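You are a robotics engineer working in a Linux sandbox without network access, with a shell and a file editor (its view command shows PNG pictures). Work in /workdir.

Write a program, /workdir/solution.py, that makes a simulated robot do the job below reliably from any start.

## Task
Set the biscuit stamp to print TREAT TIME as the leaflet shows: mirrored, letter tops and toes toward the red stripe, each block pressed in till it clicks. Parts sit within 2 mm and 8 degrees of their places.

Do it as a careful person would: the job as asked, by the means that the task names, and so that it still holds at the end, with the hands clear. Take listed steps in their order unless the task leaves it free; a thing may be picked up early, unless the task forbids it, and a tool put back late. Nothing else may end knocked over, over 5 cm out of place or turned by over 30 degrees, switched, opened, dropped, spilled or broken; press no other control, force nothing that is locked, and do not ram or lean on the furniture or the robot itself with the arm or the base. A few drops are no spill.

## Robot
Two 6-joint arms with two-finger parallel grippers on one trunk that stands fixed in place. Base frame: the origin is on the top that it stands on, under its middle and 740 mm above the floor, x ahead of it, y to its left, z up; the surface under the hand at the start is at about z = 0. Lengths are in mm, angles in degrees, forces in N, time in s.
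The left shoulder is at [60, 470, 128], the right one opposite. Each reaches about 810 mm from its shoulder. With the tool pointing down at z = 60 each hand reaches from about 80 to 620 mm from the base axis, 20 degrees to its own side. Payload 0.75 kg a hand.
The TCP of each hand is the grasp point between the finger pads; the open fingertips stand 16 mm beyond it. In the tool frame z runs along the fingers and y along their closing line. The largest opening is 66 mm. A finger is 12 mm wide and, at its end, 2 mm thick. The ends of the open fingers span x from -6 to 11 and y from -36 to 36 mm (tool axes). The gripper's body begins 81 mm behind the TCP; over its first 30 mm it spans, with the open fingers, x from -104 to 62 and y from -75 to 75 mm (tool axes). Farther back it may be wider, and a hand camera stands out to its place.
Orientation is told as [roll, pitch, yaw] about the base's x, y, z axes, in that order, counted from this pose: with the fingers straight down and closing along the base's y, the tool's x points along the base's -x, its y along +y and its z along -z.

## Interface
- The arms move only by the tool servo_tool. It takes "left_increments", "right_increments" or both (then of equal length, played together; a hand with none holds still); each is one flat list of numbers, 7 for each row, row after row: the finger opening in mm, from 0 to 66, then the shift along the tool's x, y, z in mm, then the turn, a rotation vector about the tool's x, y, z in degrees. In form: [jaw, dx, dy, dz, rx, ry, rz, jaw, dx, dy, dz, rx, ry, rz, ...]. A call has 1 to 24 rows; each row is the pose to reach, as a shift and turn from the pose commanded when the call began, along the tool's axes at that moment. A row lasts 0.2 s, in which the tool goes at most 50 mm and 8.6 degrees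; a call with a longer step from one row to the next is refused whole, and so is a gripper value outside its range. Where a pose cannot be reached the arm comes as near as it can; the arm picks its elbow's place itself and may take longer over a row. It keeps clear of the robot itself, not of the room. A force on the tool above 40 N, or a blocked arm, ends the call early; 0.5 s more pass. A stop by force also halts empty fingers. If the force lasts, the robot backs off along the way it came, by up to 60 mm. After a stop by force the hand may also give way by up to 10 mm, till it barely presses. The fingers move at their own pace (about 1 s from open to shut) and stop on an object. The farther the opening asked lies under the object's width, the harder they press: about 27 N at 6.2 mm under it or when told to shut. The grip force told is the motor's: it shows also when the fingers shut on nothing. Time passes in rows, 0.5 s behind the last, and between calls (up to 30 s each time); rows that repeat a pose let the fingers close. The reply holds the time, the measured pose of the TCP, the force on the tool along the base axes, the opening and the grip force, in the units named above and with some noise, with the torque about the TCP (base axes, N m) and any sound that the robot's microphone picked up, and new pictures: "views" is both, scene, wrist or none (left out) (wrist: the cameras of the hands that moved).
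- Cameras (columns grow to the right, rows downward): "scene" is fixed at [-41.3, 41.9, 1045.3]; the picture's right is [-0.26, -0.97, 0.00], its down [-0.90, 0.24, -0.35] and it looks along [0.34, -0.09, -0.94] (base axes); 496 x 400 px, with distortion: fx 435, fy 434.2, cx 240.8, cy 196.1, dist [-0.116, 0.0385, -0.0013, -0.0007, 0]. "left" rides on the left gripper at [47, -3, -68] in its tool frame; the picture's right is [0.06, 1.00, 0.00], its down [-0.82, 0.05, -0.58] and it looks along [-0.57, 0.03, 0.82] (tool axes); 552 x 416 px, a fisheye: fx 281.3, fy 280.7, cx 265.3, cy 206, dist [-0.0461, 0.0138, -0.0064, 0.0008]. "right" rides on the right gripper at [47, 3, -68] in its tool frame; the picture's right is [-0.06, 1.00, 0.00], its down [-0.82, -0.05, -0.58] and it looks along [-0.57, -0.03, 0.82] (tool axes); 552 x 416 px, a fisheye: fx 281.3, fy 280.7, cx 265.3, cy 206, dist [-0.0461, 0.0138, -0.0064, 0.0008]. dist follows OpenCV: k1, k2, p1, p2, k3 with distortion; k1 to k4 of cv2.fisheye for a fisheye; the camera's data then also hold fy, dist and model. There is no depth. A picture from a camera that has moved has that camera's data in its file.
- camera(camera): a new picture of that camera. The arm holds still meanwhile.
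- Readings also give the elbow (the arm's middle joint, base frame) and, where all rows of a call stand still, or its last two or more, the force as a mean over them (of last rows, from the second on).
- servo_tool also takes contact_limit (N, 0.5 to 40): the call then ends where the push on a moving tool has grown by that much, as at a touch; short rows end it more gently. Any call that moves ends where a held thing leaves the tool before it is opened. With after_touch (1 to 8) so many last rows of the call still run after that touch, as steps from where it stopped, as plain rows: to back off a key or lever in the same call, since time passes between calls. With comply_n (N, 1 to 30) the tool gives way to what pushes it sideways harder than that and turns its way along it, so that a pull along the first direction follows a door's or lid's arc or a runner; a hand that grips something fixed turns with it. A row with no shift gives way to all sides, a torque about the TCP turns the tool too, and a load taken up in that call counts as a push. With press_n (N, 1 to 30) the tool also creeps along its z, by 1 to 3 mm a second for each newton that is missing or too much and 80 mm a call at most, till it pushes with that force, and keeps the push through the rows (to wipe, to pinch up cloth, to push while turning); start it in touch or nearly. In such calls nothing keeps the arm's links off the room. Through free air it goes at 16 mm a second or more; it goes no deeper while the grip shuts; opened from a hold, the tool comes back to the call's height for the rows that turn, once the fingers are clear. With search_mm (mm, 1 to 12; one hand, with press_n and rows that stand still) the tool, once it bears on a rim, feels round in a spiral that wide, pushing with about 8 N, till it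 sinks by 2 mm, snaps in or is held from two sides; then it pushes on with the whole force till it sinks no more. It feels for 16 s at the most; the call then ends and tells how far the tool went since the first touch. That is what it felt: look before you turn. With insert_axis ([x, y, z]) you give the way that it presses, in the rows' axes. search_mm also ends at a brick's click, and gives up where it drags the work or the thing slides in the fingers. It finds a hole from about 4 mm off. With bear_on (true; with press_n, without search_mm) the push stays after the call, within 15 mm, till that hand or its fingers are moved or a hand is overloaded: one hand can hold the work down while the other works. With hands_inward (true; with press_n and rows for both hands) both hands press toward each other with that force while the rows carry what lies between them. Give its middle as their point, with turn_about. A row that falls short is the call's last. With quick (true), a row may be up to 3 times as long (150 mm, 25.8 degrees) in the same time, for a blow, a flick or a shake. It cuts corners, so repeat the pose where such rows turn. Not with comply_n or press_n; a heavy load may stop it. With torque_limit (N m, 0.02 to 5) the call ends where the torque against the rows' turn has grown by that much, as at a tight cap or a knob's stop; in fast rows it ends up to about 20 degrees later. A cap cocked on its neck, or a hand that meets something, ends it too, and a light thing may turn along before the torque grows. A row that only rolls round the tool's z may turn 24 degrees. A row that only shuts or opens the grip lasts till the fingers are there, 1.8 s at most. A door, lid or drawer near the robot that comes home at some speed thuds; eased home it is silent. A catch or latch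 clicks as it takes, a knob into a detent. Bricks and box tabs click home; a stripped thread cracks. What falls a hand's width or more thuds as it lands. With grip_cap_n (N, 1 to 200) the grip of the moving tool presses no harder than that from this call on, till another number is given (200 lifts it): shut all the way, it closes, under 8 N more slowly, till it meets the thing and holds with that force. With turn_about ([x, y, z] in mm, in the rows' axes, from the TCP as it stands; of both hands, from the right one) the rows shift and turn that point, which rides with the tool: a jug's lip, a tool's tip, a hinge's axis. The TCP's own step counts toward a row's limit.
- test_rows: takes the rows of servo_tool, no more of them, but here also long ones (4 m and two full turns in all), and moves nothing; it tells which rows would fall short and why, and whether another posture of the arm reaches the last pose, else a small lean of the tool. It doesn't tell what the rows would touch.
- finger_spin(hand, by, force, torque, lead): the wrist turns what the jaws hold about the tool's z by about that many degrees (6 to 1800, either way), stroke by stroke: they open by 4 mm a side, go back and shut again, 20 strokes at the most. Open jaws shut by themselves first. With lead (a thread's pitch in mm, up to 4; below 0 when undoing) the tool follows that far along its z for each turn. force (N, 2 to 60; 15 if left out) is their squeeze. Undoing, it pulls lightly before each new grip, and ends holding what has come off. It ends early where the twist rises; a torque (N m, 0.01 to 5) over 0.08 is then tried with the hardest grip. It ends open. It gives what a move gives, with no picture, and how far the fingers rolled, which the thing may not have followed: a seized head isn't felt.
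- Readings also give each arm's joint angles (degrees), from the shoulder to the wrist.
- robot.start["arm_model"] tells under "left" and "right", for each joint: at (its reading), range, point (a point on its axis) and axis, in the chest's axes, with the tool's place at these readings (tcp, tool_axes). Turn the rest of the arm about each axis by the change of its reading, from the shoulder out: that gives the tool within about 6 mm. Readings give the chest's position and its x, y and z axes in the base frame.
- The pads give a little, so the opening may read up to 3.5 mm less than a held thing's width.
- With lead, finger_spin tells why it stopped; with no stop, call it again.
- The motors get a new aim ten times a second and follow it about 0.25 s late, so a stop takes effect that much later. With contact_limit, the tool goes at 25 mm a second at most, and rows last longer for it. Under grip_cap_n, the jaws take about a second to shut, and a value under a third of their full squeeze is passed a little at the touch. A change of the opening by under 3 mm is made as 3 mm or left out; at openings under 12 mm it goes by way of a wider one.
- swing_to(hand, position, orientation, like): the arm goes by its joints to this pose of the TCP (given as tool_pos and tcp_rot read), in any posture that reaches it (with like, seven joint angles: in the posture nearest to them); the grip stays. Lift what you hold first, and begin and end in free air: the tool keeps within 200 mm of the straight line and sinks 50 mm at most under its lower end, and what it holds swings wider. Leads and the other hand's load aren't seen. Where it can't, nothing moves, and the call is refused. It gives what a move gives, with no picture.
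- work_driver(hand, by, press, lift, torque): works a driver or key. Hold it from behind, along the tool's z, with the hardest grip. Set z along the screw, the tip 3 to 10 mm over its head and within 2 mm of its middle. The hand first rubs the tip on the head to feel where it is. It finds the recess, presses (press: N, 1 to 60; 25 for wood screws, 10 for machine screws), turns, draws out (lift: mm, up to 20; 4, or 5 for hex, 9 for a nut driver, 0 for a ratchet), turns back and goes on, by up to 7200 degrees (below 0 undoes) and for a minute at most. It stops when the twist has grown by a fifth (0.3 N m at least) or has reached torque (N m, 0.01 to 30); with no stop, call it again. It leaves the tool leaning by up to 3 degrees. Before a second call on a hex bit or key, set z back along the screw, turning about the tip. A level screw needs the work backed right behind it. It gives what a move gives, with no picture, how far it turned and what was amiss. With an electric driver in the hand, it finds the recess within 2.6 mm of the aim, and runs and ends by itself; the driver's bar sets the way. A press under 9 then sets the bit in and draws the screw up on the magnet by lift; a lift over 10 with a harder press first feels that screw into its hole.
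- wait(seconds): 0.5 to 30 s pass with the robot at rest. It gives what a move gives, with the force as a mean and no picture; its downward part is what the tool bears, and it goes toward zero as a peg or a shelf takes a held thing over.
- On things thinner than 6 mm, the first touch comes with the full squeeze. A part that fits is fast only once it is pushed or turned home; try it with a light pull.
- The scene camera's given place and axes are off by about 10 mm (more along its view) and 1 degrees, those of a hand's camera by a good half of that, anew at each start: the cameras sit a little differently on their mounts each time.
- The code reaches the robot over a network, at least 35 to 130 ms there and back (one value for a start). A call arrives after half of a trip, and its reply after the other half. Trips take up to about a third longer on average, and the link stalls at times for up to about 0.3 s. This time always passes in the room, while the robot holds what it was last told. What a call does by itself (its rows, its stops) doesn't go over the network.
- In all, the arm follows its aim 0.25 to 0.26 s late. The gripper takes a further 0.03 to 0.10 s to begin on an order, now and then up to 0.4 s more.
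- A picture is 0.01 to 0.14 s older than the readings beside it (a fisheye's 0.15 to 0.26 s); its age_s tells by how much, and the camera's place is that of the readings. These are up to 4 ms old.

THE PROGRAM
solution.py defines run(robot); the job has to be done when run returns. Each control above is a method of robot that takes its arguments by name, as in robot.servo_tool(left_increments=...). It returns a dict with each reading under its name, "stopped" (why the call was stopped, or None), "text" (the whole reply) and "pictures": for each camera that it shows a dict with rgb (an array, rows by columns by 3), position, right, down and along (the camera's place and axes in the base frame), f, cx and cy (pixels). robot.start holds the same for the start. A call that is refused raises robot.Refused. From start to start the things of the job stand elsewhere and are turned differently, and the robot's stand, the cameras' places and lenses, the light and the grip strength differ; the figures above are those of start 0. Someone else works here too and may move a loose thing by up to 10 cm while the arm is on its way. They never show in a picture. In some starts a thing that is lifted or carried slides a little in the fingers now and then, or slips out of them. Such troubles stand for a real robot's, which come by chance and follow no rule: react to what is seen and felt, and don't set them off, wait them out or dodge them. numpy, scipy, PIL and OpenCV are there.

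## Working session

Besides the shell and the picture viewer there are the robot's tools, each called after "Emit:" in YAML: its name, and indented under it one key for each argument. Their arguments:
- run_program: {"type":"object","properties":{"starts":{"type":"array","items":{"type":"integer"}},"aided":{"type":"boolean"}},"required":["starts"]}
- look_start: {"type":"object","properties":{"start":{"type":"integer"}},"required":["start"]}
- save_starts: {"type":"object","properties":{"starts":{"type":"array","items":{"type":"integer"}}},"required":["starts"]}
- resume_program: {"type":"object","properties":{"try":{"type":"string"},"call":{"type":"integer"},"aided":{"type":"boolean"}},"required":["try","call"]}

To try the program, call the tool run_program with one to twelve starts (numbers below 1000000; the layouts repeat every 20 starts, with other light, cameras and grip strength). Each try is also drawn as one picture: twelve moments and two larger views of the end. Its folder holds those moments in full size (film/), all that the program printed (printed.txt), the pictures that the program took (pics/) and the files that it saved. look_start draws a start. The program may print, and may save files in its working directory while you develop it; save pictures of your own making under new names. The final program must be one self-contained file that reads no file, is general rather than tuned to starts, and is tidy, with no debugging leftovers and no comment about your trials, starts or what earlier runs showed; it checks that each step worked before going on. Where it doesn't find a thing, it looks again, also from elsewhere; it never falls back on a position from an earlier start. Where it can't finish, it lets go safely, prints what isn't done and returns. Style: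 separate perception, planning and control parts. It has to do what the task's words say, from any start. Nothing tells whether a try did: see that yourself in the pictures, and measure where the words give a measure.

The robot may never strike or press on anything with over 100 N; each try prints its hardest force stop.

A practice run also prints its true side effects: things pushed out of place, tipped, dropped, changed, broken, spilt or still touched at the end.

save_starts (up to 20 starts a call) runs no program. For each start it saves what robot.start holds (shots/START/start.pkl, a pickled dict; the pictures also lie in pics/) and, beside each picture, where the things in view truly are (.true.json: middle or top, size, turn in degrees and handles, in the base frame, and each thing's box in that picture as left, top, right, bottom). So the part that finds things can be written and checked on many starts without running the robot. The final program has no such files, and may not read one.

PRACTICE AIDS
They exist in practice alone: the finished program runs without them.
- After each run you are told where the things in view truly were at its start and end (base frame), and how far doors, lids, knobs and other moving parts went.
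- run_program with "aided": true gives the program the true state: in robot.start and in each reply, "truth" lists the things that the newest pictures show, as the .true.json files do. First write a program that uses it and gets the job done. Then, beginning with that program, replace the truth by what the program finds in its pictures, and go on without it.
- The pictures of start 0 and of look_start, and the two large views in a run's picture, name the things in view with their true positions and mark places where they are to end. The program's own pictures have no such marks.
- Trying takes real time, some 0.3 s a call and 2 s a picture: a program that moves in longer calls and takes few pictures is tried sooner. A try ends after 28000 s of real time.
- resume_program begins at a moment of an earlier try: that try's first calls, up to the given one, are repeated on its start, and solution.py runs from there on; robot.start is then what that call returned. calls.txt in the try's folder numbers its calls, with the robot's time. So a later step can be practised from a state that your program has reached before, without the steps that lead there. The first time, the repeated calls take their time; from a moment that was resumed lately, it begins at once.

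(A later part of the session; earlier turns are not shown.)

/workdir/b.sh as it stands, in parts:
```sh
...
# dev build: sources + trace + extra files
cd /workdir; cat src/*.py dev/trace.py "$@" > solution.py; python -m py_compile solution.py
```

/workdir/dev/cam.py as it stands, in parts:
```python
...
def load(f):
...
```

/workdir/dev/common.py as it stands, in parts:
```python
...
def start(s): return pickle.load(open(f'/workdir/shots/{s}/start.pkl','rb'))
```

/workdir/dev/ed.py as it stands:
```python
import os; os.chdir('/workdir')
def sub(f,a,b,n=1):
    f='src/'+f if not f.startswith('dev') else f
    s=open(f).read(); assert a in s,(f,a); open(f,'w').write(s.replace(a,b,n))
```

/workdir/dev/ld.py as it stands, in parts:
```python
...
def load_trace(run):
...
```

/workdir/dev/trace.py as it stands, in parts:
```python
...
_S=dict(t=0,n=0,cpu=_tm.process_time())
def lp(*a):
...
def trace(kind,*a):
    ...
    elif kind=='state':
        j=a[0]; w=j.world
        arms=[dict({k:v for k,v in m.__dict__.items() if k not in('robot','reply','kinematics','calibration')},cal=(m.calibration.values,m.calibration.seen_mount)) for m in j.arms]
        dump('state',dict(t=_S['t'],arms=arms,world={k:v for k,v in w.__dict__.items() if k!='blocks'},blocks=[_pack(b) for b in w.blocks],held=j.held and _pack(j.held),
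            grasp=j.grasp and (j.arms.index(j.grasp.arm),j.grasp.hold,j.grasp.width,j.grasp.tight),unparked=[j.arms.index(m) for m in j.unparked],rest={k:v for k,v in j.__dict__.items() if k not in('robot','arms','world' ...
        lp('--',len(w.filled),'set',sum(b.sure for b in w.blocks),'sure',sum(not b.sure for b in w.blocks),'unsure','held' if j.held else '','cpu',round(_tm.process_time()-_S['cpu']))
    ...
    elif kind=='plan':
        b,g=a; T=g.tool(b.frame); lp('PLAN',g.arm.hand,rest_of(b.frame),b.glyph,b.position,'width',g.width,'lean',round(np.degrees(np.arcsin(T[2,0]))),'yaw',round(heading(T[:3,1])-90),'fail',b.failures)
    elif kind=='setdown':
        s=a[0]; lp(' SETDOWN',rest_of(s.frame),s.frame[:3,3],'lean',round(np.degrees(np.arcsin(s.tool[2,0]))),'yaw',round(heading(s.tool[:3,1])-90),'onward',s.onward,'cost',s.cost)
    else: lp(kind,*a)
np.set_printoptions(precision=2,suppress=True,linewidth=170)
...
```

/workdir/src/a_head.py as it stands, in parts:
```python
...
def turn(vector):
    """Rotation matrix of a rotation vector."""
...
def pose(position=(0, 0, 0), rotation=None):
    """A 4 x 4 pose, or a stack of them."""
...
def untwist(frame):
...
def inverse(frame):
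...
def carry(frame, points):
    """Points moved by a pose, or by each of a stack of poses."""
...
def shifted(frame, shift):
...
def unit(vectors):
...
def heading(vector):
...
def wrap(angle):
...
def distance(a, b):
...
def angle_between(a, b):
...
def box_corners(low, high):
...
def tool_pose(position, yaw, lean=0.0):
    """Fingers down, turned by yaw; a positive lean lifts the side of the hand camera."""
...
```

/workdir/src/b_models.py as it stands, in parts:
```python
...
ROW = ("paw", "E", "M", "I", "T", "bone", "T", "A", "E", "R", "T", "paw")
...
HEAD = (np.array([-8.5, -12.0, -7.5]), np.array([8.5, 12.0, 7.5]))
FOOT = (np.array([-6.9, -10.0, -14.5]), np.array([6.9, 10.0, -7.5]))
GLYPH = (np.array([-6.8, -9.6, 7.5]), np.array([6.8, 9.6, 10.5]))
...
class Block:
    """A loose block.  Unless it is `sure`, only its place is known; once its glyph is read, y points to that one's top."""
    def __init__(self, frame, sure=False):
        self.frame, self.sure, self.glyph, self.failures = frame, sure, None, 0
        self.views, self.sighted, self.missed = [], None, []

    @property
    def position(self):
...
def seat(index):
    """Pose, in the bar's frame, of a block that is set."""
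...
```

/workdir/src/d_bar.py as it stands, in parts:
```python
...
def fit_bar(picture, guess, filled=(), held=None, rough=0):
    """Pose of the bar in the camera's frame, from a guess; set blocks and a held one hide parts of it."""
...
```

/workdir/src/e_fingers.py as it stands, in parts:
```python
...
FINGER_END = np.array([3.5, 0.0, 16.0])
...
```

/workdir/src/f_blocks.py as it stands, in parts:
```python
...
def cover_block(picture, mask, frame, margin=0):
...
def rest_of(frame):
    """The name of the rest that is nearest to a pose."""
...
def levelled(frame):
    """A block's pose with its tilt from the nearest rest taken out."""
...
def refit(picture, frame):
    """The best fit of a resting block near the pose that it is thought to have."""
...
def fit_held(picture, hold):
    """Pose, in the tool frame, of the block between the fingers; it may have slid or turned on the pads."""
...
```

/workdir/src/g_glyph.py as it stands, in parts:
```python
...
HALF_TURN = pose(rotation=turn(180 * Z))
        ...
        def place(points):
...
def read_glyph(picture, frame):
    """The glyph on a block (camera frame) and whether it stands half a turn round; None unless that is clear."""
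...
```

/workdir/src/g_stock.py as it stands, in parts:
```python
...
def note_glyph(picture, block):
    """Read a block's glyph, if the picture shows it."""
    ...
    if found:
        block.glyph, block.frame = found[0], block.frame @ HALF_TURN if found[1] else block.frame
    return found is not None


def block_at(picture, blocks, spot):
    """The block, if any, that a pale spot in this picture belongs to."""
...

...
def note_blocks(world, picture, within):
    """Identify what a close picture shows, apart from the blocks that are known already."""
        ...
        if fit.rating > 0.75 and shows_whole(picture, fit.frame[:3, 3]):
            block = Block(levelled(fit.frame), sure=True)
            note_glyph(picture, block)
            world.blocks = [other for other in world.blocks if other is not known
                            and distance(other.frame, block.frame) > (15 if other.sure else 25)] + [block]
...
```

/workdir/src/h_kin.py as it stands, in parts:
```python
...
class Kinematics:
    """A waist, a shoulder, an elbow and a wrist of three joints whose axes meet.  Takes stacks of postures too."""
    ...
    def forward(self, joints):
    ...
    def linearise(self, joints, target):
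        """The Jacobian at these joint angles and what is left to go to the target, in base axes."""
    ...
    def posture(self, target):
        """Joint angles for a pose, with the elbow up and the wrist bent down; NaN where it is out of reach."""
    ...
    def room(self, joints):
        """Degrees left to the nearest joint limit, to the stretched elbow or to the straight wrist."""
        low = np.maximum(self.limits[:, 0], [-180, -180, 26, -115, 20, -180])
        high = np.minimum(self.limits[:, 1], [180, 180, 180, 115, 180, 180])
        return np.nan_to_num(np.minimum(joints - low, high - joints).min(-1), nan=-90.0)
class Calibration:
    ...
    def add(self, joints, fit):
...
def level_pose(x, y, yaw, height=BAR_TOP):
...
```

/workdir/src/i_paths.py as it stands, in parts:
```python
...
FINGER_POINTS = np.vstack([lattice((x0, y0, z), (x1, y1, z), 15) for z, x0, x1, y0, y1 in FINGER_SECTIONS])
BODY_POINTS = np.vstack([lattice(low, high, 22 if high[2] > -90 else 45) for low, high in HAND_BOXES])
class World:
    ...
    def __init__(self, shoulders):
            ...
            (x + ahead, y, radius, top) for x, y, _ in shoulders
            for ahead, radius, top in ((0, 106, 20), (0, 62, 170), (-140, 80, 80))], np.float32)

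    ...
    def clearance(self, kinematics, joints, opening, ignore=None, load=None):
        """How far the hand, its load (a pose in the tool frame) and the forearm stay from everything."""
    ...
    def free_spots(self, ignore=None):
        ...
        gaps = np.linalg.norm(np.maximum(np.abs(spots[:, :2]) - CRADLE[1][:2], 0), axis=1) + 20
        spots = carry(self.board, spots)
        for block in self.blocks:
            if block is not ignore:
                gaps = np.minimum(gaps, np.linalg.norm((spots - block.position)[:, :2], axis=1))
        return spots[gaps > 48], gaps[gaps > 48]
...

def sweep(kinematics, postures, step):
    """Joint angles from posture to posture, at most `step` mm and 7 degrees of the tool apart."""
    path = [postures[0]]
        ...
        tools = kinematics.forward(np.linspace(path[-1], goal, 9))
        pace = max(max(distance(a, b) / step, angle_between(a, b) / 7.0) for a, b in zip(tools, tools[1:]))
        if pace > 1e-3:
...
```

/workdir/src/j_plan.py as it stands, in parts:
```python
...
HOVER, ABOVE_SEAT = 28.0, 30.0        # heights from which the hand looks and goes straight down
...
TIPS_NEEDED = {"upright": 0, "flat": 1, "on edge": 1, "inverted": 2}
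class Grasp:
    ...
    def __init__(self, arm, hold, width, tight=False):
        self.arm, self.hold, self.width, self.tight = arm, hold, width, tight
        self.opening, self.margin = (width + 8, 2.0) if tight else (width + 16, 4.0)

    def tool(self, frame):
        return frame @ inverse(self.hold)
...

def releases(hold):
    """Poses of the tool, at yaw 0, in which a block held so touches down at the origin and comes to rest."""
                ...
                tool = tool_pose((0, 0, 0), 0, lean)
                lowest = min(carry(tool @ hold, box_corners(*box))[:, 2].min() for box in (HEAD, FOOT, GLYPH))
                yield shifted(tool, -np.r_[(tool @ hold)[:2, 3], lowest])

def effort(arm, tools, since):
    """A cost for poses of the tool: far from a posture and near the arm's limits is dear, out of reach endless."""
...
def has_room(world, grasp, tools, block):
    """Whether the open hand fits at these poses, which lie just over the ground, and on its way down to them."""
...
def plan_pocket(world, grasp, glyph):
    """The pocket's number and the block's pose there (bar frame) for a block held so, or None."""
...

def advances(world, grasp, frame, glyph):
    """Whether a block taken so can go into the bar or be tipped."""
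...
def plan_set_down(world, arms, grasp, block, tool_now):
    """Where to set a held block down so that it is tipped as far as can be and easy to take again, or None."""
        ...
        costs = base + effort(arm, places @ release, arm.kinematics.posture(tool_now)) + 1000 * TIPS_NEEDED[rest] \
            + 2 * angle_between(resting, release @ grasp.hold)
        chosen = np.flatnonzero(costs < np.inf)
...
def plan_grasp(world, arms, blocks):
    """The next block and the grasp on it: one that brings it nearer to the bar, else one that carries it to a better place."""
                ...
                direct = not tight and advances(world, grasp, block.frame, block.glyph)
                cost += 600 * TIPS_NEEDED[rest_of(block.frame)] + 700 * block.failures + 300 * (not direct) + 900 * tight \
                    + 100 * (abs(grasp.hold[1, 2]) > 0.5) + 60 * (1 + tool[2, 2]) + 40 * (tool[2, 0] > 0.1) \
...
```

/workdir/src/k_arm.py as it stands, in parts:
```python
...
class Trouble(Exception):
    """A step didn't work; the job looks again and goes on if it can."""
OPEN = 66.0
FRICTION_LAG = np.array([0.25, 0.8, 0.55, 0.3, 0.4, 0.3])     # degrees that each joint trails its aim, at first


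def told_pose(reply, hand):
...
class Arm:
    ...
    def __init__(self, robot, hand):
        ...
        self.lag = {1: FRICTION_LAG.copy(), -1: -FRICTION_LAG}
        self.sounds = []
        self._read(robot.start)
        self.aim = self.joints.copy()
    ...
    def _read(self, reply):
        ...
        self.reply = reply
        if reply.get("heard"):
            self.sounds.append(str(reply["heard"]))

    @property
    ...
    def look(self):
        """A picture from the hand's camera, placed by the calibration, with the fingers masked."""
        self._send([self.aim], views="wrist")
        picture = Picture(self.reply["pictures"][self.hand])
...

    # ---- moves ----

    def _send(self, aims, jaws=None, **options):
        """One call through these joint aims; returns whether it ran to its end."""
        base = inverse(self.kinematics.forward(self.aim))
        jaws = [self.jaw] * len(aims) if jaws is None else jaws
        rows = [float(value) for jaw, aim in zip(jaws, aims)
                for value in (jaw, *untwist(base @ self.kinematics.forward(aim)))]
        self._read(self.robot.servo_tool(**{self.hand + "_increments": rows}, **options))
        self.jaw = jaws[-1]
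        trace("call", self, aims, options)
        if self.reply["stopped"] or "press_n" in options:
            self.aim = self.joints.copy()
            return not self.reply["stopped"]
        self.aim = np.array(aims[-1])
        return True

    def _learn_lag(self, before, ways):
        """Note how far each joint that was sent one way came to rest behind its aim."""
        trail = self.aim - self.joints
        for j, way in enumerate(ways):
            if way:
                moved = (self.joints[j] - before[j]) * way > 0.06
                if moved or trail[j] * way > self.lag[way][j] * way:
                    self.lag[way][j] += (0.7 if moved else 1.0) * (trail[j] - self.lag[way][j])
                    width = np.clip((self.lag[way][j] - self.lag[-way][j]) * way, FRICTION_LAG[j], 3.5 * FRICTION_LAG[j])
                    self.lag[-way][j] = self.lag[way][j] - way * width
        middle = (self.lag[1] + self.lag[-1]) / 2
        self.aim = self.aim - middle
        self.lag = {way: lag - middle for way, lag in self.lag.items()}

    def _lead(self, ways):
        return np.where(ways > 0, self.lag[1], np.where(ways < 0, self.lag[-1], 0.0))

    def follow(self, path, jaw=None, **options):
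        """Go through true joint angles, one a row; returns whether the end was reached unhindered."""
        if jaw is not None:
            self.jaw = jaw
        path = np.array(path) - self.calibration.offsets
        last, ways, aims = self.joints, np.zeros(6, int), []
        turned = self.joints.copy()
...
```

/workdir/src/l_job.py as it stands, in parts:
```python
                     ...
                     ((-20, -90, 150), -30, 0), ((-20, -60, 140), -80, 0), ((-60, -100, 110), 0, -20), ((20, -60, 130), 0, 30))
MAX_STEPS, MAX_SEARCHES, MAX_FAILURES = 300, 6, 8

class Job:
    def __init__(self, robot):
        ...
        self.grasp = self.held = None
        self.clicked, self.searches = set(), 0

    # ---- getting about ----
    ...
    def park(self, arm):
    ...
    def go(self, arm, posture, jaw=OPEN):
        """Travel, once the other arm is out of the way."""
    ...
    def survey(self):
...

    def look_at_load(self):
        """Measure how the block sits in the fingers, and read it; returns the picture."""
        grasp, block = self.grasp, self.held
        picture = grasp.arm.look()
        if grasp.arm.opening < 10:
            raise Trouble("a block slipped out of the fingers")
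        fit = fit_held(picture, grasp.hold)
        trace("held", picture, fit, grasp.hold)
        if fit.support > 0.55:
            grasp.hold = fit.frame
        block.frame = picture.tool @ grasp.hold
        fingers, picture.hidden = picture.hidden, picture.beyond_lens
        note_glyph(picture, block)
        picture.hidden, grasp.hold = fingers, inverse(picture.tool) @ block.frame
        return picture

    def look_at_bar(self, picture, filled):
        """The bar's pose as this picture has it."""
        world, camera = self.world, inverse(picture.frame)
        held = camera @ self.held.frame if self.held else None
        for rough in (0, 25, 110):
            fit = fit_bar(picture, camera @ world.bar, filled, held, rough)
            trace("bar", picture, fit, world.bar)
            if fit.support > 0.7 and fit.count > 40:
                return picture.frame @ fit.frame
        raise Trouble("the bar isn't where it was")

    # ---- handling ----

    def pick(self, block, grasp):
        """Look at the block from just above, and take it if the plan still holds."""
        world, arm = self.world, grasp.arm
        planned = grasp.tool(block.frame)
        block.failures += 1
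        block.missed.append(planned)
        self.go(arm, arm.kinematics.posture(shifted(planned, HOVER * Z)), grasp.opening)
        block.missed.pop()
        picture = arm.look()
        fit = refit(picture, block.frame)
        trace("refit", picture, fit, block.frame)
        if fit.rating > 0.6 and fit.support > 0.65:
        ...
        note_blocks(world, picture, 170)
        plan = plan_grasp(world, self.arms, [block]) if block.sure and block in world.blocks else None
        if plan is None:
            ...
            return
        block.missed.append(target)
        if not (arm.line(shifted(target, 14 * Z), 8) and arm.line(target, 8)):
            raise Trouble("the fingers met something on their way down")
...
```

View /workdir/v/self.png

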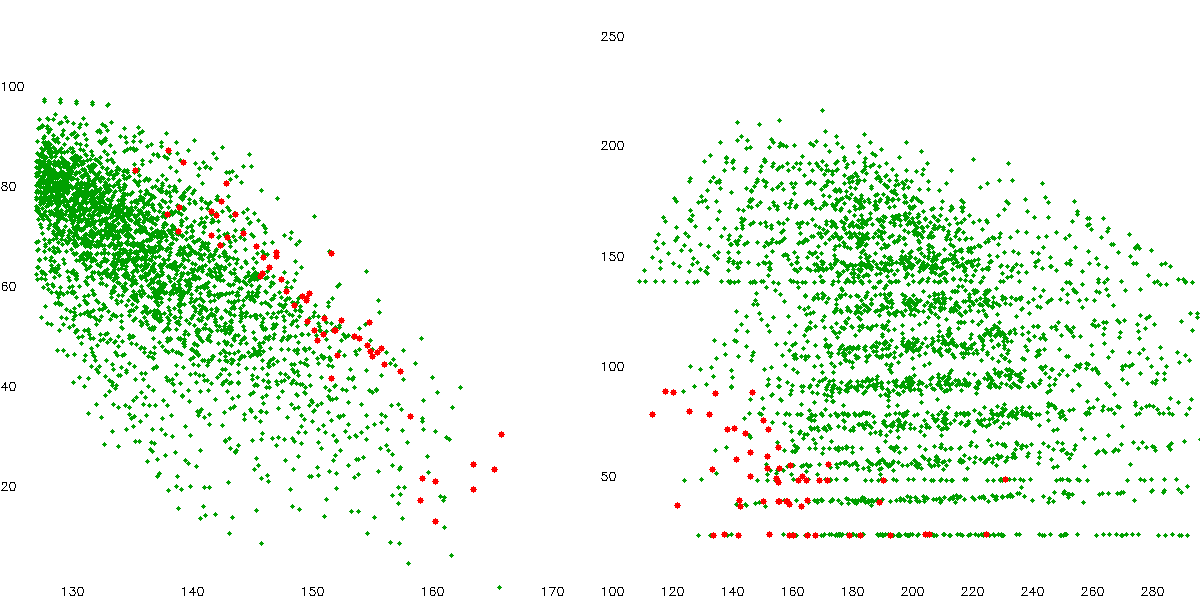

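```bash
cd /workdir && cat > dev/t27.py <<'E'
exec(open('/workdir/dev/ld.py').read())
good,bad=pickle.load(open('dev/self.pkl','rb'))
k=Kinematics(start(0),'right')
j=Job(type('R',(),dict(start=start(0))))
good=good[good[:,2]>128]; good=good[k.forward(good)[:,2,3]<130]
good=good[j.world.clearance(k,good,40)>2]; bad=bad[j.world.clearance(k,bad,40)>2]
f_=FINGER_POINTS+20*Y
P=np.vstack([f_,f_*[1,-1,1],BODY_POINTS])
Q=np.vstack([good,bad]); y=np.r_[np.zeros(len(good)),np.ones(len(bad))]>0
pts=carry(k.forward(Q),P)-k.shoulder*[1,1,0]
print(len(good),len(bad))
def cyl(R,top,dx): return np.maximum(np.hypot(pts[...,0]-dx,pts[...,1])-R,pts[...,2]-top).min(1)
def box(R,top,dx): return np.maximum(np.maximum(np.abs(pts[...,0]-dx),np.abs(pts[...,1]))-R,pts[...,2]-top).min(1)
C={}
for nm,f in(('c',cyl),('b',box)):
 for top in (20,35,50,65,80,100,120,150,180,220):
  for dx in (0,):
   for R in range(50,170,5): C[(nm,R,top,dx)]=f(R,top,dx)<0
ks=[a for a in C if C[a][~y].sum()<150 and C[a][y].any()]
M=np.array([C[a] for a in ks]);res=[]
for i in range(len(ks)):
    U=M[i]|M; s=(U[:,~y]).sum(1)+12*(~U[:,y]).sum(1); b=s.argmin(); res.append((s[b],ks[i],ks[b],U[b,~y].sum(),(~U[b,y]).sum()))
res.sort(key=lambda r:r[0])
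for r in res[:10]: print(r)
E
python dev/t27.py
```

```text
1775 59
(np.int64(83), ('c', 125, 80, 0), ('b', 95, 80, 0), np.int64(59), np.int64(2))
(np.int64(83), ('b', 95, 80, 0), ('c', 125, 80, 0), np.int64(59), np.int64(2))
(np.int64(84), ('c', 115, 20, 0), ('c', 130, 80, 0), np.int64(84), np.int64(0))
(np.int64(84), ('c', 120, 20, 0), ('c', 130, 80, 0), np.int64(84), np.int64(0))
(np.int64(84), ('c', 125, 20, 0), ('c', 130, 80, 0), np.int64(84), np.int64(0))
(np.int64(84), ('c', 130, 20, 0), ('c', 130, 80, 0), np.int64(84), np.int64(0))
(np.int64(84), ('c', 135, 20, 0), ('c', 130, 80, 0), np.int64(84), np.int64(0))
(np.int64(84), ('c', 110, 35, 0), ('c', 130, 80, 0), np.int64(84), np.int64(0))
(np.int64(84), ('c', 115, 35, 0), ('c', 130, 80, 0), np.int64(84), np.int64(0))
(np.int64(84), ('c', 120, 35, 0), ('c', 130, 80, 0), np.int64(84), np.int64(0))
```

```bash
cd /workdir && python - <<'E'
exec(open('/workdir/dev/ed.py').read())
sub('i_paths.py','((0, 106, 20), (0, 62, 170), (-140, 80, 80))','((0, 124, 80), (0, 62, 170), (-140, 80, 80))')
E
python dev/t25.py
```

```text
6 [121.0, 343.0, 21.0] [12.0, 29.0] [-313.  -62.  -22.] ....XX.....X
9 [186.0, -407.0, 12.0] [0.0, 24.0] [337. -47. -31.] XXXXX......X
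```

```bash
cd /workdir && cat >> dev/t27.py <<'E'
for R in (100,105,110,114,118,122,126,130):
    U=cyl(R,80,0)<0; print(R,U[~y].sum(),(~U[y]).sum())
for R in (85,90,95,100,105):
    U=box(R,80,0)<0; print('box',R,U[~y].sum(),(~U[y]).sum())
E
python dev/t27.py | tail -13; for R in 110 116; do sed -i "s/((0, 1[0-9][0-9], 80), (0, 62/((0, $R, 80), (0, 62/" src/i_paths.py; echo $R; python dev/t25.py; done
```

```text
100 0 1
105 0 1
110 0 1
114 0 1
118 0 1
122 0 1
126 0 1
130 17 0
box 85 0 1
box 90 1 1
box 95 2 1
box 100 20 1
box 105 37 0
110
9 [186.0, -407.0, 12.0] [0.0, 24.0] [337. -47. -31.] ...X........
116
9 [186.0, -407.0, 12.0] [0.0, 24.0] [337. -47. -31.] XX.X........
```

```bash
cd /workdir && sed -i "s/((0, 1[0-9][0-9], 80), (0, 62/((0, 112, 80), (0, 62/" src/i_paths.py; python - <<'E'
exec(open('/workdir/dev/ld.py').read())
L=load_trace('011_start1')
for t,d in L:
    if t=='call' and 'out of reach' in d['reply']['text']:
        print(d['reply']['right hand out of reach, approached as far as the arm can'], d['aims'][[0,-2,-1]],d['joints'])
E
grep -n -E "^(2[0-9][0-9]|3[0-9][0-9])" runs/011_start1/calls.txt | head -0; grep -n "308\.\|309\.\|311\." runs/011_start1/calls.txt | cut -c1-300 | head
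```

```text
row 16 (row 16: the arm would meet the robot's body; short by 8.0 mm and 7.0 degrees) [[ 35.65 -12.6  132.12  24.51  50.11  44.62]
 [ 11.9  -31.55 160.72  43.25  32.21 107.05]
 [ 11.9  -31.55 160.72  43.25  32.21 107.05]] [ 13.33 -29.4  158.79  44.11  33.41 101.  ]
row 1 (row 1: the arm would meet the robot's body; short by 7.0 mm and 4.0 degrees) [[ 11.6  -32.02 161.25  42.78  31.86 107.33]
 [ 11.6  -32.02 161.25  42.78  31.86 107.33]
 [ 11.6  -32.02 161.25  42.78  31.86 107.33]] [ 13.41 -29.59 158.89  43.81  33.01 102.1 ]
161:161 308.8 s servo_tool
162:162 309.6 s servo_tool
163:163 311.0 s servo_tool
```

```bash
cd /workdir && python - <<'E'
exec(open('/workdir/dev/ed.py').read())
s=open('src/k_arm.py').read()
a=s.index('    # ---- moves ----')
s=s[:a]+'''    # ---- moves ----

    def _send(self, aims, rest=1, **options):
        """Go through these joint aims and stay at the last for some rows; returns whether nothing hindered it."""
        aims = np.vstack([sweep(self.kinematics, [self.aim, *aims], 48.0, 8.3)[1:]] + [aims[-1]] * rest)
        for part in np.array_split(aims, -(-len(aims) // 22)):
            base = inverse(self.kinematics.forward(self.aim))
            rows = [float(value) for tool in self.kinematics.forward(part) for value in (self.jaw, *untwist(base @ tool))]
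            self._read(self.robot.servo_tool(**{self.hand + "_increments": rows}, **options))
            trace("call", self, part, options)
            if self.reply["stopped"] or "out of reach" in self.reply["text"]:
                self.aim = self.joints.copy()
                return False
            self.aim = part[-1]
        return True

    def _learn_lag(self, before, ways):
        """Note how far each joint that was sent one way came to rest behind its aim."""
        trail = self.aim - self.joints
        for j, way in enumerate(ways):
            if way:
                moved = (self.joints[j] - before[j]) * way > 0.06
                if moved or trail[j] * way > self.lag[way][j] * way:
                    self.lag[way][j] += (0.7 if moved else 1.0) * (trail[j] - self.lag[way][j])
                    width = np.clip((self.lag[way][j] - self.lag[-way][j]) * way, FRICTION_LAG[j], 3.5 * FRICTION_LAG[j])
                    self.lag[-way][j] = self.lag[way][j] - way * width
        middle = (self.lag[1] + self.lag[-1]) / 2
        self.aim = self.aim - middle
        self.lag = {way: lag - middle for way, lag in self.lag.items()}

    def _lead(self, ways):
        return np.where(ways > 0, self.lag[1], np.where(ways < 0, self.lag[-1], 0.0))

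    def follow(self, path, jaw=None, touching=False):
        """Go through true joint angles, one a row; returns whether the end was reached unhindered."""
        if jaw is not None:
            self.jaw = jaw
        last, ways, aims = self.joints, np.zeros(6, int), []
        turned = self.joints.copy()
        for joints in np.array(path) - self.calibration.offsets:
            change = np.where(np.abs(joints - last) > 0.04, np.sign(joints - last), 0).astype(int)
            turned = np.where((change != 0) & (change != ways), last, turned)
            ways = np.where(change != 0, change, ways)
            last = np.where(change != 0, joints, last)
            aims.append(joints + self._lead(ways))
        if not self._send(aims):
            return False
        if not touching:
            self._learn_lag(turned, ways)
        return True

    def line(self, target, step=12.0, touching=False):
        """Go straight to a pose that is near."""
        here, goal = self.true_joints, self.kinematics.posture(target)
        goal[5] = here[5] + wrap(goal[5] - here[5])
        if self.kinematics.room(goal) < -3:
            return False
        goal += np.linalg.solve(*self.kinematics.linearise(goal, target))
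        return self.follow(sweep(self.kinematics, [here, goal], step)[1:], touching=touching)

    def settle(self, target, within, tries):
        """Close in on a pose that is near; the light wrist joints take what is left sideways."""
        for _ in range(tries):
            jacobian, gap = self.kinematics.linearise(self.true_joints, target)
            if np.linalg.norm(gap[:2]) < within and abs(gap[2]) < 2.0 and np.abs(gap[3:]).max() < 1.0:
                return
            weighted = jacobian.T / np.array([0.2, 0.2, 0.4, 0.5, 0.5, 0.3]) ** 2
            step = np.linalg.solve(weighted @ jacobian + np.diag(1 / np.array([0.15, 0.15, 0.25, 1, 1, 1]) ** 2)
                                   / (1 + np.linalg.norm(gap) ** 2), weighted @ gap)
            if not self.follow([self.true_joints + step]):
                return

    def grip(self, jaw):
        """Open or shut the jaws with the arm at rest."""
        self.jaw = jaw
        self._send([self.joints], rest=2)

    def push(self, force, **options):
        """Bear straight down on what the tool touches: the soft joints turn their aims' lead into that force."""
        jacobian, _ = self.kinematics.linearise(self.true_joints, self.tool)
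        lead = -force * np.degrees(jacobian[2]) / 1000 / STIFFNESS
        aim = self.joints + lead + self._lead(np.sign(lead) * (np.abs(lead) > 0.2))
        return self._send(np.linspace(self.aim, aim, 4)[1:], **options)

    def relax(self):
        """Stop pushing."""
        self._send(np.linspace(self.aim, self.joints, 3)[1:])

    def search(self, force):
        """Feel round for the hole under a held thing and push that in."""
        true, _ = self.kinematics.linearise(self.true_joints, self.tool)
        told, _ = self.kinematics.linearise(self.joints, self.tool)
        axis = self.kinematics.forward(self.aim)[:3, :3].T @ told[:3] @ np.linalg.solve(true, np.r_[-Z, 0, 0, 0])
        adrift = self._send([self.aim], press_n=force, search_mm=3, insert_axis=[float(a) for a in unit(axis)])
        # Unless the search ended in a stop, the robot's aim is now unknown; a stop at a touch sets it anew.
        for _ in range(3):
            if adrift:
                self.aim = self.joints.copy()
                adrift = self.push(6, contact_limit=1.0)
'''
s=s.replace('''self._send([self.aim], views="wrist")''','''self._send([self.aim], rest=0, views="wrist")''')
s=s.replace('''trails its aim, at first
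''','''trails its aim, at first
STIFFNESS = np.array([0.75, 4.6, 4.0, 0.17, 0.65, 0.18])      # N m for each degree that it is held back
''')
open('src/k_arm.py','w').write(s)
sub('i_paths.py','''def sweep(kinematics, postures, step):
    """Joint angles from posture to posture, at most `step` mm and 7 degrees of the tool apart."""''','''def sweep(kinematics, postures, step, swing=7.0):
    """Joint angles from posture to posture, at most `step` mm and `swing` degrees of the tool apart."""''')
sub('i_paths.py','angle_between(a, b) / 7.0)','angle_between(a, b) / swing)')
sub('i_paths.py','''        spots = carry(self.board, spots)
''','''        spots = carry(self.board, spots)
        for x, y, radius, _ in self.posts:
            gaps = np.minimum(gaps, np.hypot(spots[:, 0] - x, spots[:, 1] - y) - radius - 50)
''')
sub('h_kin.py','[180, 180, 180, 115, 180, 180]','[180, 180, 166, 115, 180, 180]')
sub('b_models.py','''        self.frame, self.sure, self.glyph, self.failures = frame, sure, None, 0
        self.views, self.sighted, self.missed = [], None, []
''','''        self.frame, self.sure = frame, sure
        self.glyph, self.readings = None, 0
        self.views, self.sighted = [], None
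        self.attempts, self.missed = 0, []

    def doubt(self):
        self.sure, self.glyph, self.readings, self.views = False, None, 0, []
''')
sub('g_stock.py','''        block.glyph, block.frame = found[0], block.frame @ HALF_TURN if found[1] else block.frame
    return found is not None
''','''        block.readings = block.readings + 1 if found == (block.glyph, False) else 1
        block.glyph, block.frame = found[0], block.frame @ HALF_TURN if found[1] else block.frame
''')
sub('g_stock.py','''            block = Block(levelled(fit.frame), sure=True)
            note_glyph(picture, block)
''','''            block = known or Block(None)
            block.frame, block.sure = levelled(fit.frame), True
            note_glyph(picture, block)
''')
sub('j_plan.py','700 * block.failures','700 * (block.attempts // 2)')
sub('j_plan.py','''        self.opening, self.margin = (width + 8, 2.0) if tight else (width + 16, 4.0)
''','''        self.opening, self.margin = (width + 8, 2.0) if tight else (width + 16, 4.0)
        self.tries = 0
''')
sub('j_plan.py','''def advances(''','''def plan_press(world, arms, index):
    """An arm, and its tool's pose in the bar's frame, that has its shut fingers on the block in a pocket."""
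    tools = [tool_pose(carry(seat(index), GLYPH[1][2] * Z), yaw) @ pose(-FINGER_END) for yaw in (0, 180)]
    return min(itertools.product(arms, tools), key=lambda pair: effort(pair[0], world.bar @ pair[1], pair[0].true_joints))


def advances(''')

s=open('src/l_job.py').read()
a=s.index('    def look_at_load(self):')
s=s[:a]+'''    def look_at_load(self):
        """Measure how the block sits in the fingers, and read it; returns the picture."""
        grasp, block = self.grasp, self.held
        picture = grasp.arm.look()
        if grasp.arm.opening < 10:
            raise Trouble("a block slipped out of the fingers")
        fit = fit_held(picture, grasp.hold)
        trace("held", picture, fit, grasp.hold)
        if fit.support > (0.55 if rest_of(picture.tool @ fit.frame) == "upright" else 0.78):
            grasp.hold = fit.frame
        block.frame = picture.tool @ grasp.hold
        fingers, picture.hidden = picture.hidden, picture.beyond_lens
        note_glyph(picture, block)
        picture.hidden, grasp.hold = fingers, inverse(picture.tool) @ block.frame
        return picture

    def look_at_bar(self, picture):
        """The bar's pose as this picture has it; None if it has moved, which is noted."""
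        world, camera = self.world, inverse(picture.frame)
        held = camera @ self.held.frame if self.held else None
        for rough in (0, 25, 110):
            fit = fit_bar(picture, camera @ world.bar, world.filled, held, rough)
            trace("bar", picture, fit, world.bar)
            if fit.support > 0.7 and fit.count > 40:
                bar = picture.frame @ fit.frame
                if distance(bar, world.bar) < 6 and abs(heading((inverse(world.bar) @ bar)[:3, 0])) < 3:
                    return bar
                world.bar = level_pose(*bar[:2, 3], heading(bar[:3, 0]), bar[2, 3])
                return None
        raise Trouble("the bar isn't where it was")

    # ---- handling ----

    def pick(self, block, grasp):
        """Look at the block from just above, and take it if the plan still holds."""
        world, arm = self.world, grasp.arm
        planned = grasp.tool(block.frame)
        block.attempts += 1
        block.missed.append(planned)
        self.go(arm, arm.kinematics.posture(shifted(planned, HOVER * Z)), grasp.opening)
        picture = arm.look()
        confirm_block(picture, block)
        note_blocks(world, picture, 170)
        plan = plan_grasp(world, self.arms, [block], planned) if block.sure and block in world.blocks else None
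        if plan is None:
            return
        grasp = plan[1]
        target = grasp.tool(block.frame)
        if grasp.arm is not arm or distance(target, planned) > 10 or angle_between(target, planned) > 12:
            return
        if not (arm.line(shifted(target, 14 * Z), 8) and arm.line(target, 8)):
            raise Trouble("the fingers met something on their way down")
        arm.settle(target, 1.2, 3)
        trace("at", arm, target)
        if distance(arm.tool, target) > 4:
            block.doubt()
            raise Trouble("the fingers didn't get round the block")
        arm.grip(0)
        trace("at", arm, target)
        if abs(arm.opening - grasp.width + 1.2) > 2.8:
            block.doubt()
            arm.grip(grasp.opening)
            raise Trouble("the fingers didn't close on the block")
        grasp.hold = shifted(grasp.hold, ((inverse(arm.tool) @ block.frame)[:3, 3] - grasp.hold[:3, 3]) * [1, 0, 1])
        world.blocks.remove(block)
        self.grasp, self.held = grasp, block
        grasp.tips, block.missed = TIPS_NEEDED[rest_of(block.frame)], []
        if not arm.line(shifted(target, HOVER * Z)):
            raise Trouble("the block couldn't be lifted")

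    def put_away(self):
        """Put the held block into its pocket if it can go there, else set it down."""
        grasp, block = self.grasp, self.held
        grasp.tries += 1
        self.look_at_load()
        pocket = block.glyph and grasp.tries <= 3 and plan_pocket(self.world, grasp, block.glyph)
        if pocket:
            self.insert(*pocket)
        else:
            self.set_down()

    def set_down(self):
        world, grasp, block, arm = self.world, self.grasp, self.held, self.grasp.arm
        plan = plan_set_down(world, self.arms, grasp, block, arm.tool)
        if plan is None:
            raise Trouble("there is no place to set a block down")
        trace("setdown", plan)
        hold = grasp.hold
        self.go(arm, arm.kinematics.posture(shifted(plan.tool, HOVER * Z)), 0)
        picture = self.look_at_load()
        cover_block(picture, picture.hidden, inverse(picture.frame) @ block.frame, 6)
        note_blocks(world, picture, 170)
        if not has_room(world, grasp, plan.tool, None)[0] or any(distance(other.frame, plan.frame) < 35 for other in world.blocks):
            return
        if grasp.tries < 6 and (distance(hold, grasp.hold) > 3 or angle_between(hold @ turned_like(hold, grasp.hold), grasp.hold) > 5):
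            return
        target = shifted(plan.tool, (lowest_point(plan.tool @ hold) - lowest_point(plan.tool @ grasp.hold)) * Z)
        if not (arm.line(shifted(target, 10 * Z), 8) and arm.line(target, 5, touching=True)) or distance(arm.tool, target) > 5:
            raise Trouble("the block met something on its way down")
        trace("at", arm, target)
        resting = levelled(arm.tool @ grasp.hold)
        block.frame = pose(np.r_[resting[:2, 3], plan.frame[2, 3]], resting[:3, :3])
        if TIPS_NEEDED[rest_of(block.frame)] < grasp.tips:
            block.attempts = 0
        world.blocks.append(block)
        self.let_go()

    def let_go(self):
        arm, opening = self.grasp.arm, self.grasp.opening
        self.grasp = self.held = None
        arm.grip(opening)
        if not arm.line(shifted(arm.tool, HOVER * Z)):
            raise Trouble("the hand couldn't be drawn back")

    def insert(self, index, place):
        """Bring the held block over its pocket, look, lower it in and press it home."""
        world, grasp, block, arm = self.world, self.grasp, self.held, self.grasp.arm
        self.go(arm, arm.kinematics.posture(shifted(grasp.tool(world.bar @ place), ABOVE_SEAT * Z)), 0)
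        hold = grasp.hold
        bar = self.look_at_bar(self.look_at_load())
        if bar is None or block.glyph != ROW[index] or block.readings < 2 or angle_between(hold, grasp.hold) > 10 \\
                or not plan_pocket(world, grasp, block.glyph):
            return
        target = grasp.tool(pose((bar @ place)[:3, 3], turn(heading(bar[:3, 0]) * Z) @ place[:3, :3]))
        aside = 0.6 * ((index - 1 in world.filled) - (index + 1 in world.filled)) * bar[:3, 0]
        self.lower_into_pocket(arm, target, aside)
        if not self.press_in(arm):
            self.look_at_load()
            if block.position[2] > (bar @ place)[2, 3] + 4:
                raise Trouble("the block slid in the fingers and didn't go into its pocket")
            self.unpressed.add(index)
        world.filled.add(index)
        self.let_go()
        self.check_seat(arm, index)

    @staticmethod
    def lower_into_pocket(arm, target, aside):
        """Pass the neighbours' heads, then the pocket's rim; feel for the way if the block stops on either."""
        arm.clicked = False
        for height in (27, 19, 10, 0):
            goal = shifted(target, height * Z + (height > 0) * aside)
            if not arm.line(goal, 5, touching=height < 15) and not arm.clicked:
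                raise Trouble("the block met something on its way into the bar")
            if height == 0 or height < 15 and arm.tool[2, 3] > goal[2, 3] + 3:
                break
            arm.settle(goal, 0.6, 4 if height < 20 else 1)
            trace("at", arm, goal)
        for _ in range(3):
            trace("at", arm, target)
            if arm.clicked or arm.tool[2, 3] < target[2, 3] + 3.5:
                return
            arm.search(20)
        raise Trouble("the block didn't go into its pocket")

    @staticmethod
    def press_in(arm):
        """Push harder and harder until it clicks; returns whether it did."""
        for force in (14, 22, 30, 38, 46):
            if arm.clicked or not arm.push(force):
                break
            trace("pushed", force, arm.force, arm.tool[:3, 3], arm.clicked)
        arm.relax()
        return arm.clicked

    def check_seat(self, arm, index):
        """See from above that the right block stands in a pocket; returns the bar's pose, unless it is empty."""
        world, picture = self.world, arm.look()
        bar = self.look_at_bar(picture) or world.bar
        found = read_glyph(picture, inverse(picture.frame) @ bar @ seat(index))
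        trace("seat", picture, bar @ seat(index), index, found, index not in self.unpressed)
        if found is None and index in self.unpressed:
            world.filled.remove(index)
            self.unpressed.remove(index)
            world.blocks.append(Block(world.bar @ seat(index)))
            raise Trouble("a block isn't in its pocket")
        if found not in (None, (ROW[index], False)):
            self.wrong.add(index)
        return bar

    def press_home(self, index):
        """Press with the shut fingers on a block that may not be fast."""
        arm, tool = plan_press(self.world, self.arms, index)
        self.go(arm, arm.kinematics.posture(shifted(self.world.bar @ tool, 15 * Z)), 40)
        top = self.check_seat(arm, index) @ tool
        arm.grip(0)
        arm.line(shifted(top, 5 * Z), 5)
        arm.settle(shifted(top, 5 * Z), 0.8, 3)
        arm.clicked = False
        arm.line(top, 5, touching=True)
        if not self.press_in(arm) and index not in self.clicked:
            self.wrong.add(index)
        self.unpressed.remove(index)
        arm.line(shifted(top, HOVER * Z))

    def recover(self):
        """After trouble: get the hand up, and note a block that it has lost."""
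        for arm in self.unparked:
            if self.world.clearance(arm.kinematics, arm.true_joints, arm.opening, load=self.grasp and self.grasp.hold)[0] < 15:
                arm.line(shifted(arm.tool, HOVER * Z))
        if self.grasp:
            arm = self.grasp.arm
            lost = Block(pose(np.r_[(arm.tool @ self.grasp.hold)[:2, 3], 22]))
            arm.grip(0)
            if arm.opening < 10:
                self.world.blocks.append(lost)
                self.grasp = self.held = None

    # ---- the whole ----

    def step(self):
        """Do the next thing; returns False when there is nothing left to do or to try."""
        world = self.world
        if any(arm.popped for arm in self.arms):
            self.unpressed |= world.filled
            for arm in self.arms:
                arm.popped = False
        sure = [block for block in world.blocks if block.sure]
        if len(sure) + len(world.filled) + bool(self.held) >= len(ROW):
            world.blocks = sure
        doubtful = [block for block in world.blocks if not block.sure]
        if self.held:
            self.put_away()
        elif self.unpressed:
            self.press_home(min(self.unpressed))
        elif len(world.filled) == len(ROW):
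            return False
        elif doubtful:
            here = self.unparked[0].tool if self.unparked else world.bar
            self.inspect(min(doubtful, key=lambda block: distance(block.frame, here)))
        elif plan := plan_grasp(world, self.arms, [block for block in sure if block.attempts < MAX_ATTEMPTS]):
            trace("plan", *plan)
            self.pick(*plan)
        elif self.searches < MAX_SEARCHES:
            self.survey()
        else:
            return False
        return True

    def work(self):
        for _ in range(MAX_STEPS):
            trace("state", self)
            try:
                if not self.step():
                    return
            except Trouble as trouble:
                trace("TROUBLE", trouble)
                print(f"Trying again: {trouble}.")
                self.recover()

    def finish(self):
        """Let go of what is still held, get both hands clear and tell what isn't done."""
        for action in [self.lay_down] * bool(self.held) + [lambda arm=arm: self.park(arm) for arm in self.arms]:
            try:
                action()
            except (Trouble, self.robot.Refused) as trouble:
                print(f"While clearing up: {trouble}.")
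        done = self.world.filled - self.unpressed - self.wrong
        left = [f"{index + 1} ({glyph})" for index, glyph in enumerate(ROW) if index not in done]
        print("Not done: the right block hasn't clicked into pocket " + ", ".join(left) + "." if left else "The stamp is set.")

    def lay_down(self):
        """Lower the held block straight down till it bears on something, and let go."""
        arm = self.grasp.arm
        for _ in range(40):
            goal = shifted(arm.tool, -6 * Z)
            if not arm.line(goal, 6, touching=True) or arm.tool[2, 3] > goal[2, 3] + 4.5:
                break
        self.let_go()


def run(robot):
    job = Job(robot)
    trace("start", robot.start)
    try:
        job.find_bar()
        job.work()
    except (Trouble, robot.Refused) as trouble:
        print(f"Giving up: {trouble}.")
    job.finish()
'''
s=s.replace('MAX_STEPS, MAX_SEARCHES, MAX_FAILURES = 300, 6, 8','MAX_STEPS, MAX_SEARCHES, MAX_ATTEMPTS = 300, 6, 12')
s=s.replace('''        self.clicked, self.searches = set(), 0
''','''        self.unpressed, self.wrong, self.searches = set(), set(), 0
''')
open('src/l_job.py','w').write(s)
E
```

```text
(no output)
```

```bash
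cd /workdir && python - <<'E'
exec(open('/workdir/dev/ed.py').read())
sub('k_arm.py','''        self.sounds = []
''','''        self.clicked = self.popped = False
''')
sub('k_arm.py','''        if reply.get("heard"):
            self.sounds.append(str(reply["heard"]))
''','''        heard = str(reply.get("heard"))
        self.clicked |= "snap" in heard or "click" in heard
        self.popped |= "pop" in heard
''')
sub('j_plan.py','700 * (block.attempts // 2)','700 * max(0, block.attempts - 3)')
sub('j_plan.py','''                lowest = min(carry(tool @ hold, box_corners(*box))[:, 2].min() for box in (HEAD, FOOT, GLYPH))
                yield shifted(tool, -np.r_[(tool @ hold)[:2, 3], lowest])''','''                yield shifted(tool, -np.r_[(tool @ hold)[:2, 3], lowest_point(tool @ hold)])''')
sub('j_plan.py','''def releases(hold):''','''def lowest_point(frame):
    """The height of a block's lowest corner."""
    return min(carry(frame, box_corners(*box))[:, 2].min() for box in (HEAD, FOOT, GLYPH))


def tilt(frame):
    return angle_between(frame, levelled(frame))


def releases(hold):''')
sub('j_plan.py','2 * angle_between(resting, release @ grasp.hold)','2 * tilt(release @ grasp.hold)')
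sub('g_stock.py','''def block_at(''','''def confirm_block(picture, block):
    """Bring a block's pose up to date from a close picture, or doubt it if it isn't there."""
    fit = refit(picture, block.frame)
    trace("refit", picture, fit, block.frame)
    near = distance(fit.frame, block.frame) < 3.5 and angle_between(fit.frame, block.frame) < 4
    if fit.support > 0.65 and fit.rating > 0.6 or near and fit.support > 0.55 and fit.rating > 0.15:
        block.frame = levelled(fit.frame)
        note_glyph(picture, block)
    else:
        block.doubt()


def block_at(''')
sub('l_job.py','''grasp.opening)
        picture = arm.look()
        confirm_block''','''grasp.opening)
        block.missed.pop()
        picture = arm.look()
        confirm_block''')
sub('l_job.py','[block], planned)','[block])')
sub('l_job.py','''        if not (arm.line(shifted(target, 14 * Z), 8) and arm.line(target, 8)):''','''        block.missed.append(target)
        if not (arm.line(shifted(target, 14 * Z), 8) and arm.line(target, 8)):''')
sub('l_job.py','''        self.grasp, self.held = grasp, block
        grasp.tips, block.missed = TIPS_NEEDED[rest_of(block.frame)], []
''','''        self.grasp, self.held, block.missed = grasp, block, []
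''')
sub('l_job.py','''        if not has_room(world, grasp, plan.tool, None)[0] or any(distance(other.frame, plan.frame) < 35 for other in world.blocks):
            return
        if grasp.tries < 6 and (distance(hold, grasp.hold) > 3 or angle_between(hold @ turned_like(hold, grasp.hold), grasp.hold) > 5):
            return
        target = shifted(plan.tool, (lowest_point(plan.tool @ hold) - lowest_point(plan.tool @ grasp.hold)) * Z)
''','''        target = shifted(plan.tool, (lowest_point(plan.tool @ hold) - lowest_point(plan.tool @ grasp.hold)) * Z)
        if tilt(target @ grasp.hold) > tilt(target @ hold) + 4 or not has_room(world, grasp, target, None)[0] \\
                or any(distance(other.frame, plan.frame) < 35 for other in world.blocks):
            return
''')
sub('l_job.py','''        if TIPS_NEEDED[rest_of(block.frame)] < grasp.tips:
            block.attempts = 0
''','')
sub('l_job.py','''        if pocket:
            self.insert(*pocket)
        else:
            self.set_down()
''','''        if pocket:
            self.insert(*pocket)
        elif grasp.tries <= 8:
            self.set_down()
        else:
            self.lay_down()
''')
sub('l_job.py','''        if not self.press_in(arm):
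            self.look_at_load()''','''        if self.press_in(arm):
            self.clicked.add(index)
        else:
            self.look_at_load()''')
sub('l_job.py','''        bar = self.look_at_bar(picture) or world.bar
''','''        bar = self.look_at_bar(picture)
        bar = world.bar if bar is None else bar
''')
sub('l_job.py','''            self.unpressed.remove(index)
            world.blocks.append(Block(world.bar @ seat(index)))''','''            self.unpressed.remove(index)
            self.clicked.discard(index)
            world.blocks.append(Block(world.bar @ seat(index)))''')
sub('l_job.py','''            self.wrong.add(index)
        return bar''','''            self.clicked.discard(index)
        return bar''')
sub('l_job.py','''        if not self.press_in(arm) and index not in self.clicked:
            self.wrong.add(index)
''','''        if self.press_in(arm):
            self.clicked.add(index)
''')
sub('l_job.py','''        done = self.world.filled - self.unpressed - self.wrong
''','''        done = self.clicked - self.unpressed
''')
sub('l_job.py','self.unpressed, self.wrong, self.searches','self.clicked, self.unpressed, self.searches')
sub('l_job.py','''                break
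        self.let_go()
''','''                break
        self.world.blocks.append(Block(pose((arm.tool @ self.grasp.hold)[:3, 3])))
        self.let_go()
''')
sub('dev/trace.py',"'fail',b.failures)","'att',b.attempts)")
sub('dev/trace.py',"""        j=a[0]; w=j.world
""","""        j=a[0]; w=j.world
        if _S['t']>1500 or _S.get('tr',0)>12 or _os.path.exists('/workdir/STOP'): raise Trouble('dev abort')
""")
sub('dev/trace.py',"""    else: lp(kind,*a)""","""    else: lp(kind,*a); _S['tr']=_S.get('tr',0)+(kind=='TROUBLE')""")
sub('dev/trace.py',"j.grasp.width,j.grasp.tight)","j.grasp.width,j.grasp.tight)")
E
./b.sh && python dev/t22.py 0 6 2>&1 | cut -c1-400
```

```text
0 12 28 moves 989 rows 0 noroute 18 s rt-40,R8 rt-40,R11 rt-40,R6 rt-40,R5 rt-40,R10 rt-40,R2 lt-40,L1 lt-40,L3 lm-0,rt-40,R7 lm0,rt32,L4 rm-0,rt-40,L0 rm-0,rt-40,R9  []
6 12 31 moves 1133 rows 0 noroute 19 s rt-40,R11 lt-40,L4 rt-40,R3 rt-40,R7 lt-40,L9 lt32,L5 lm-20,rt-40,R8 rm0,rt-40,L1 rm0,rt32,rm-0,L2 lm0,rt32,R10 lm0,lt32,L6 rm-20,lt-40,L0  []
```

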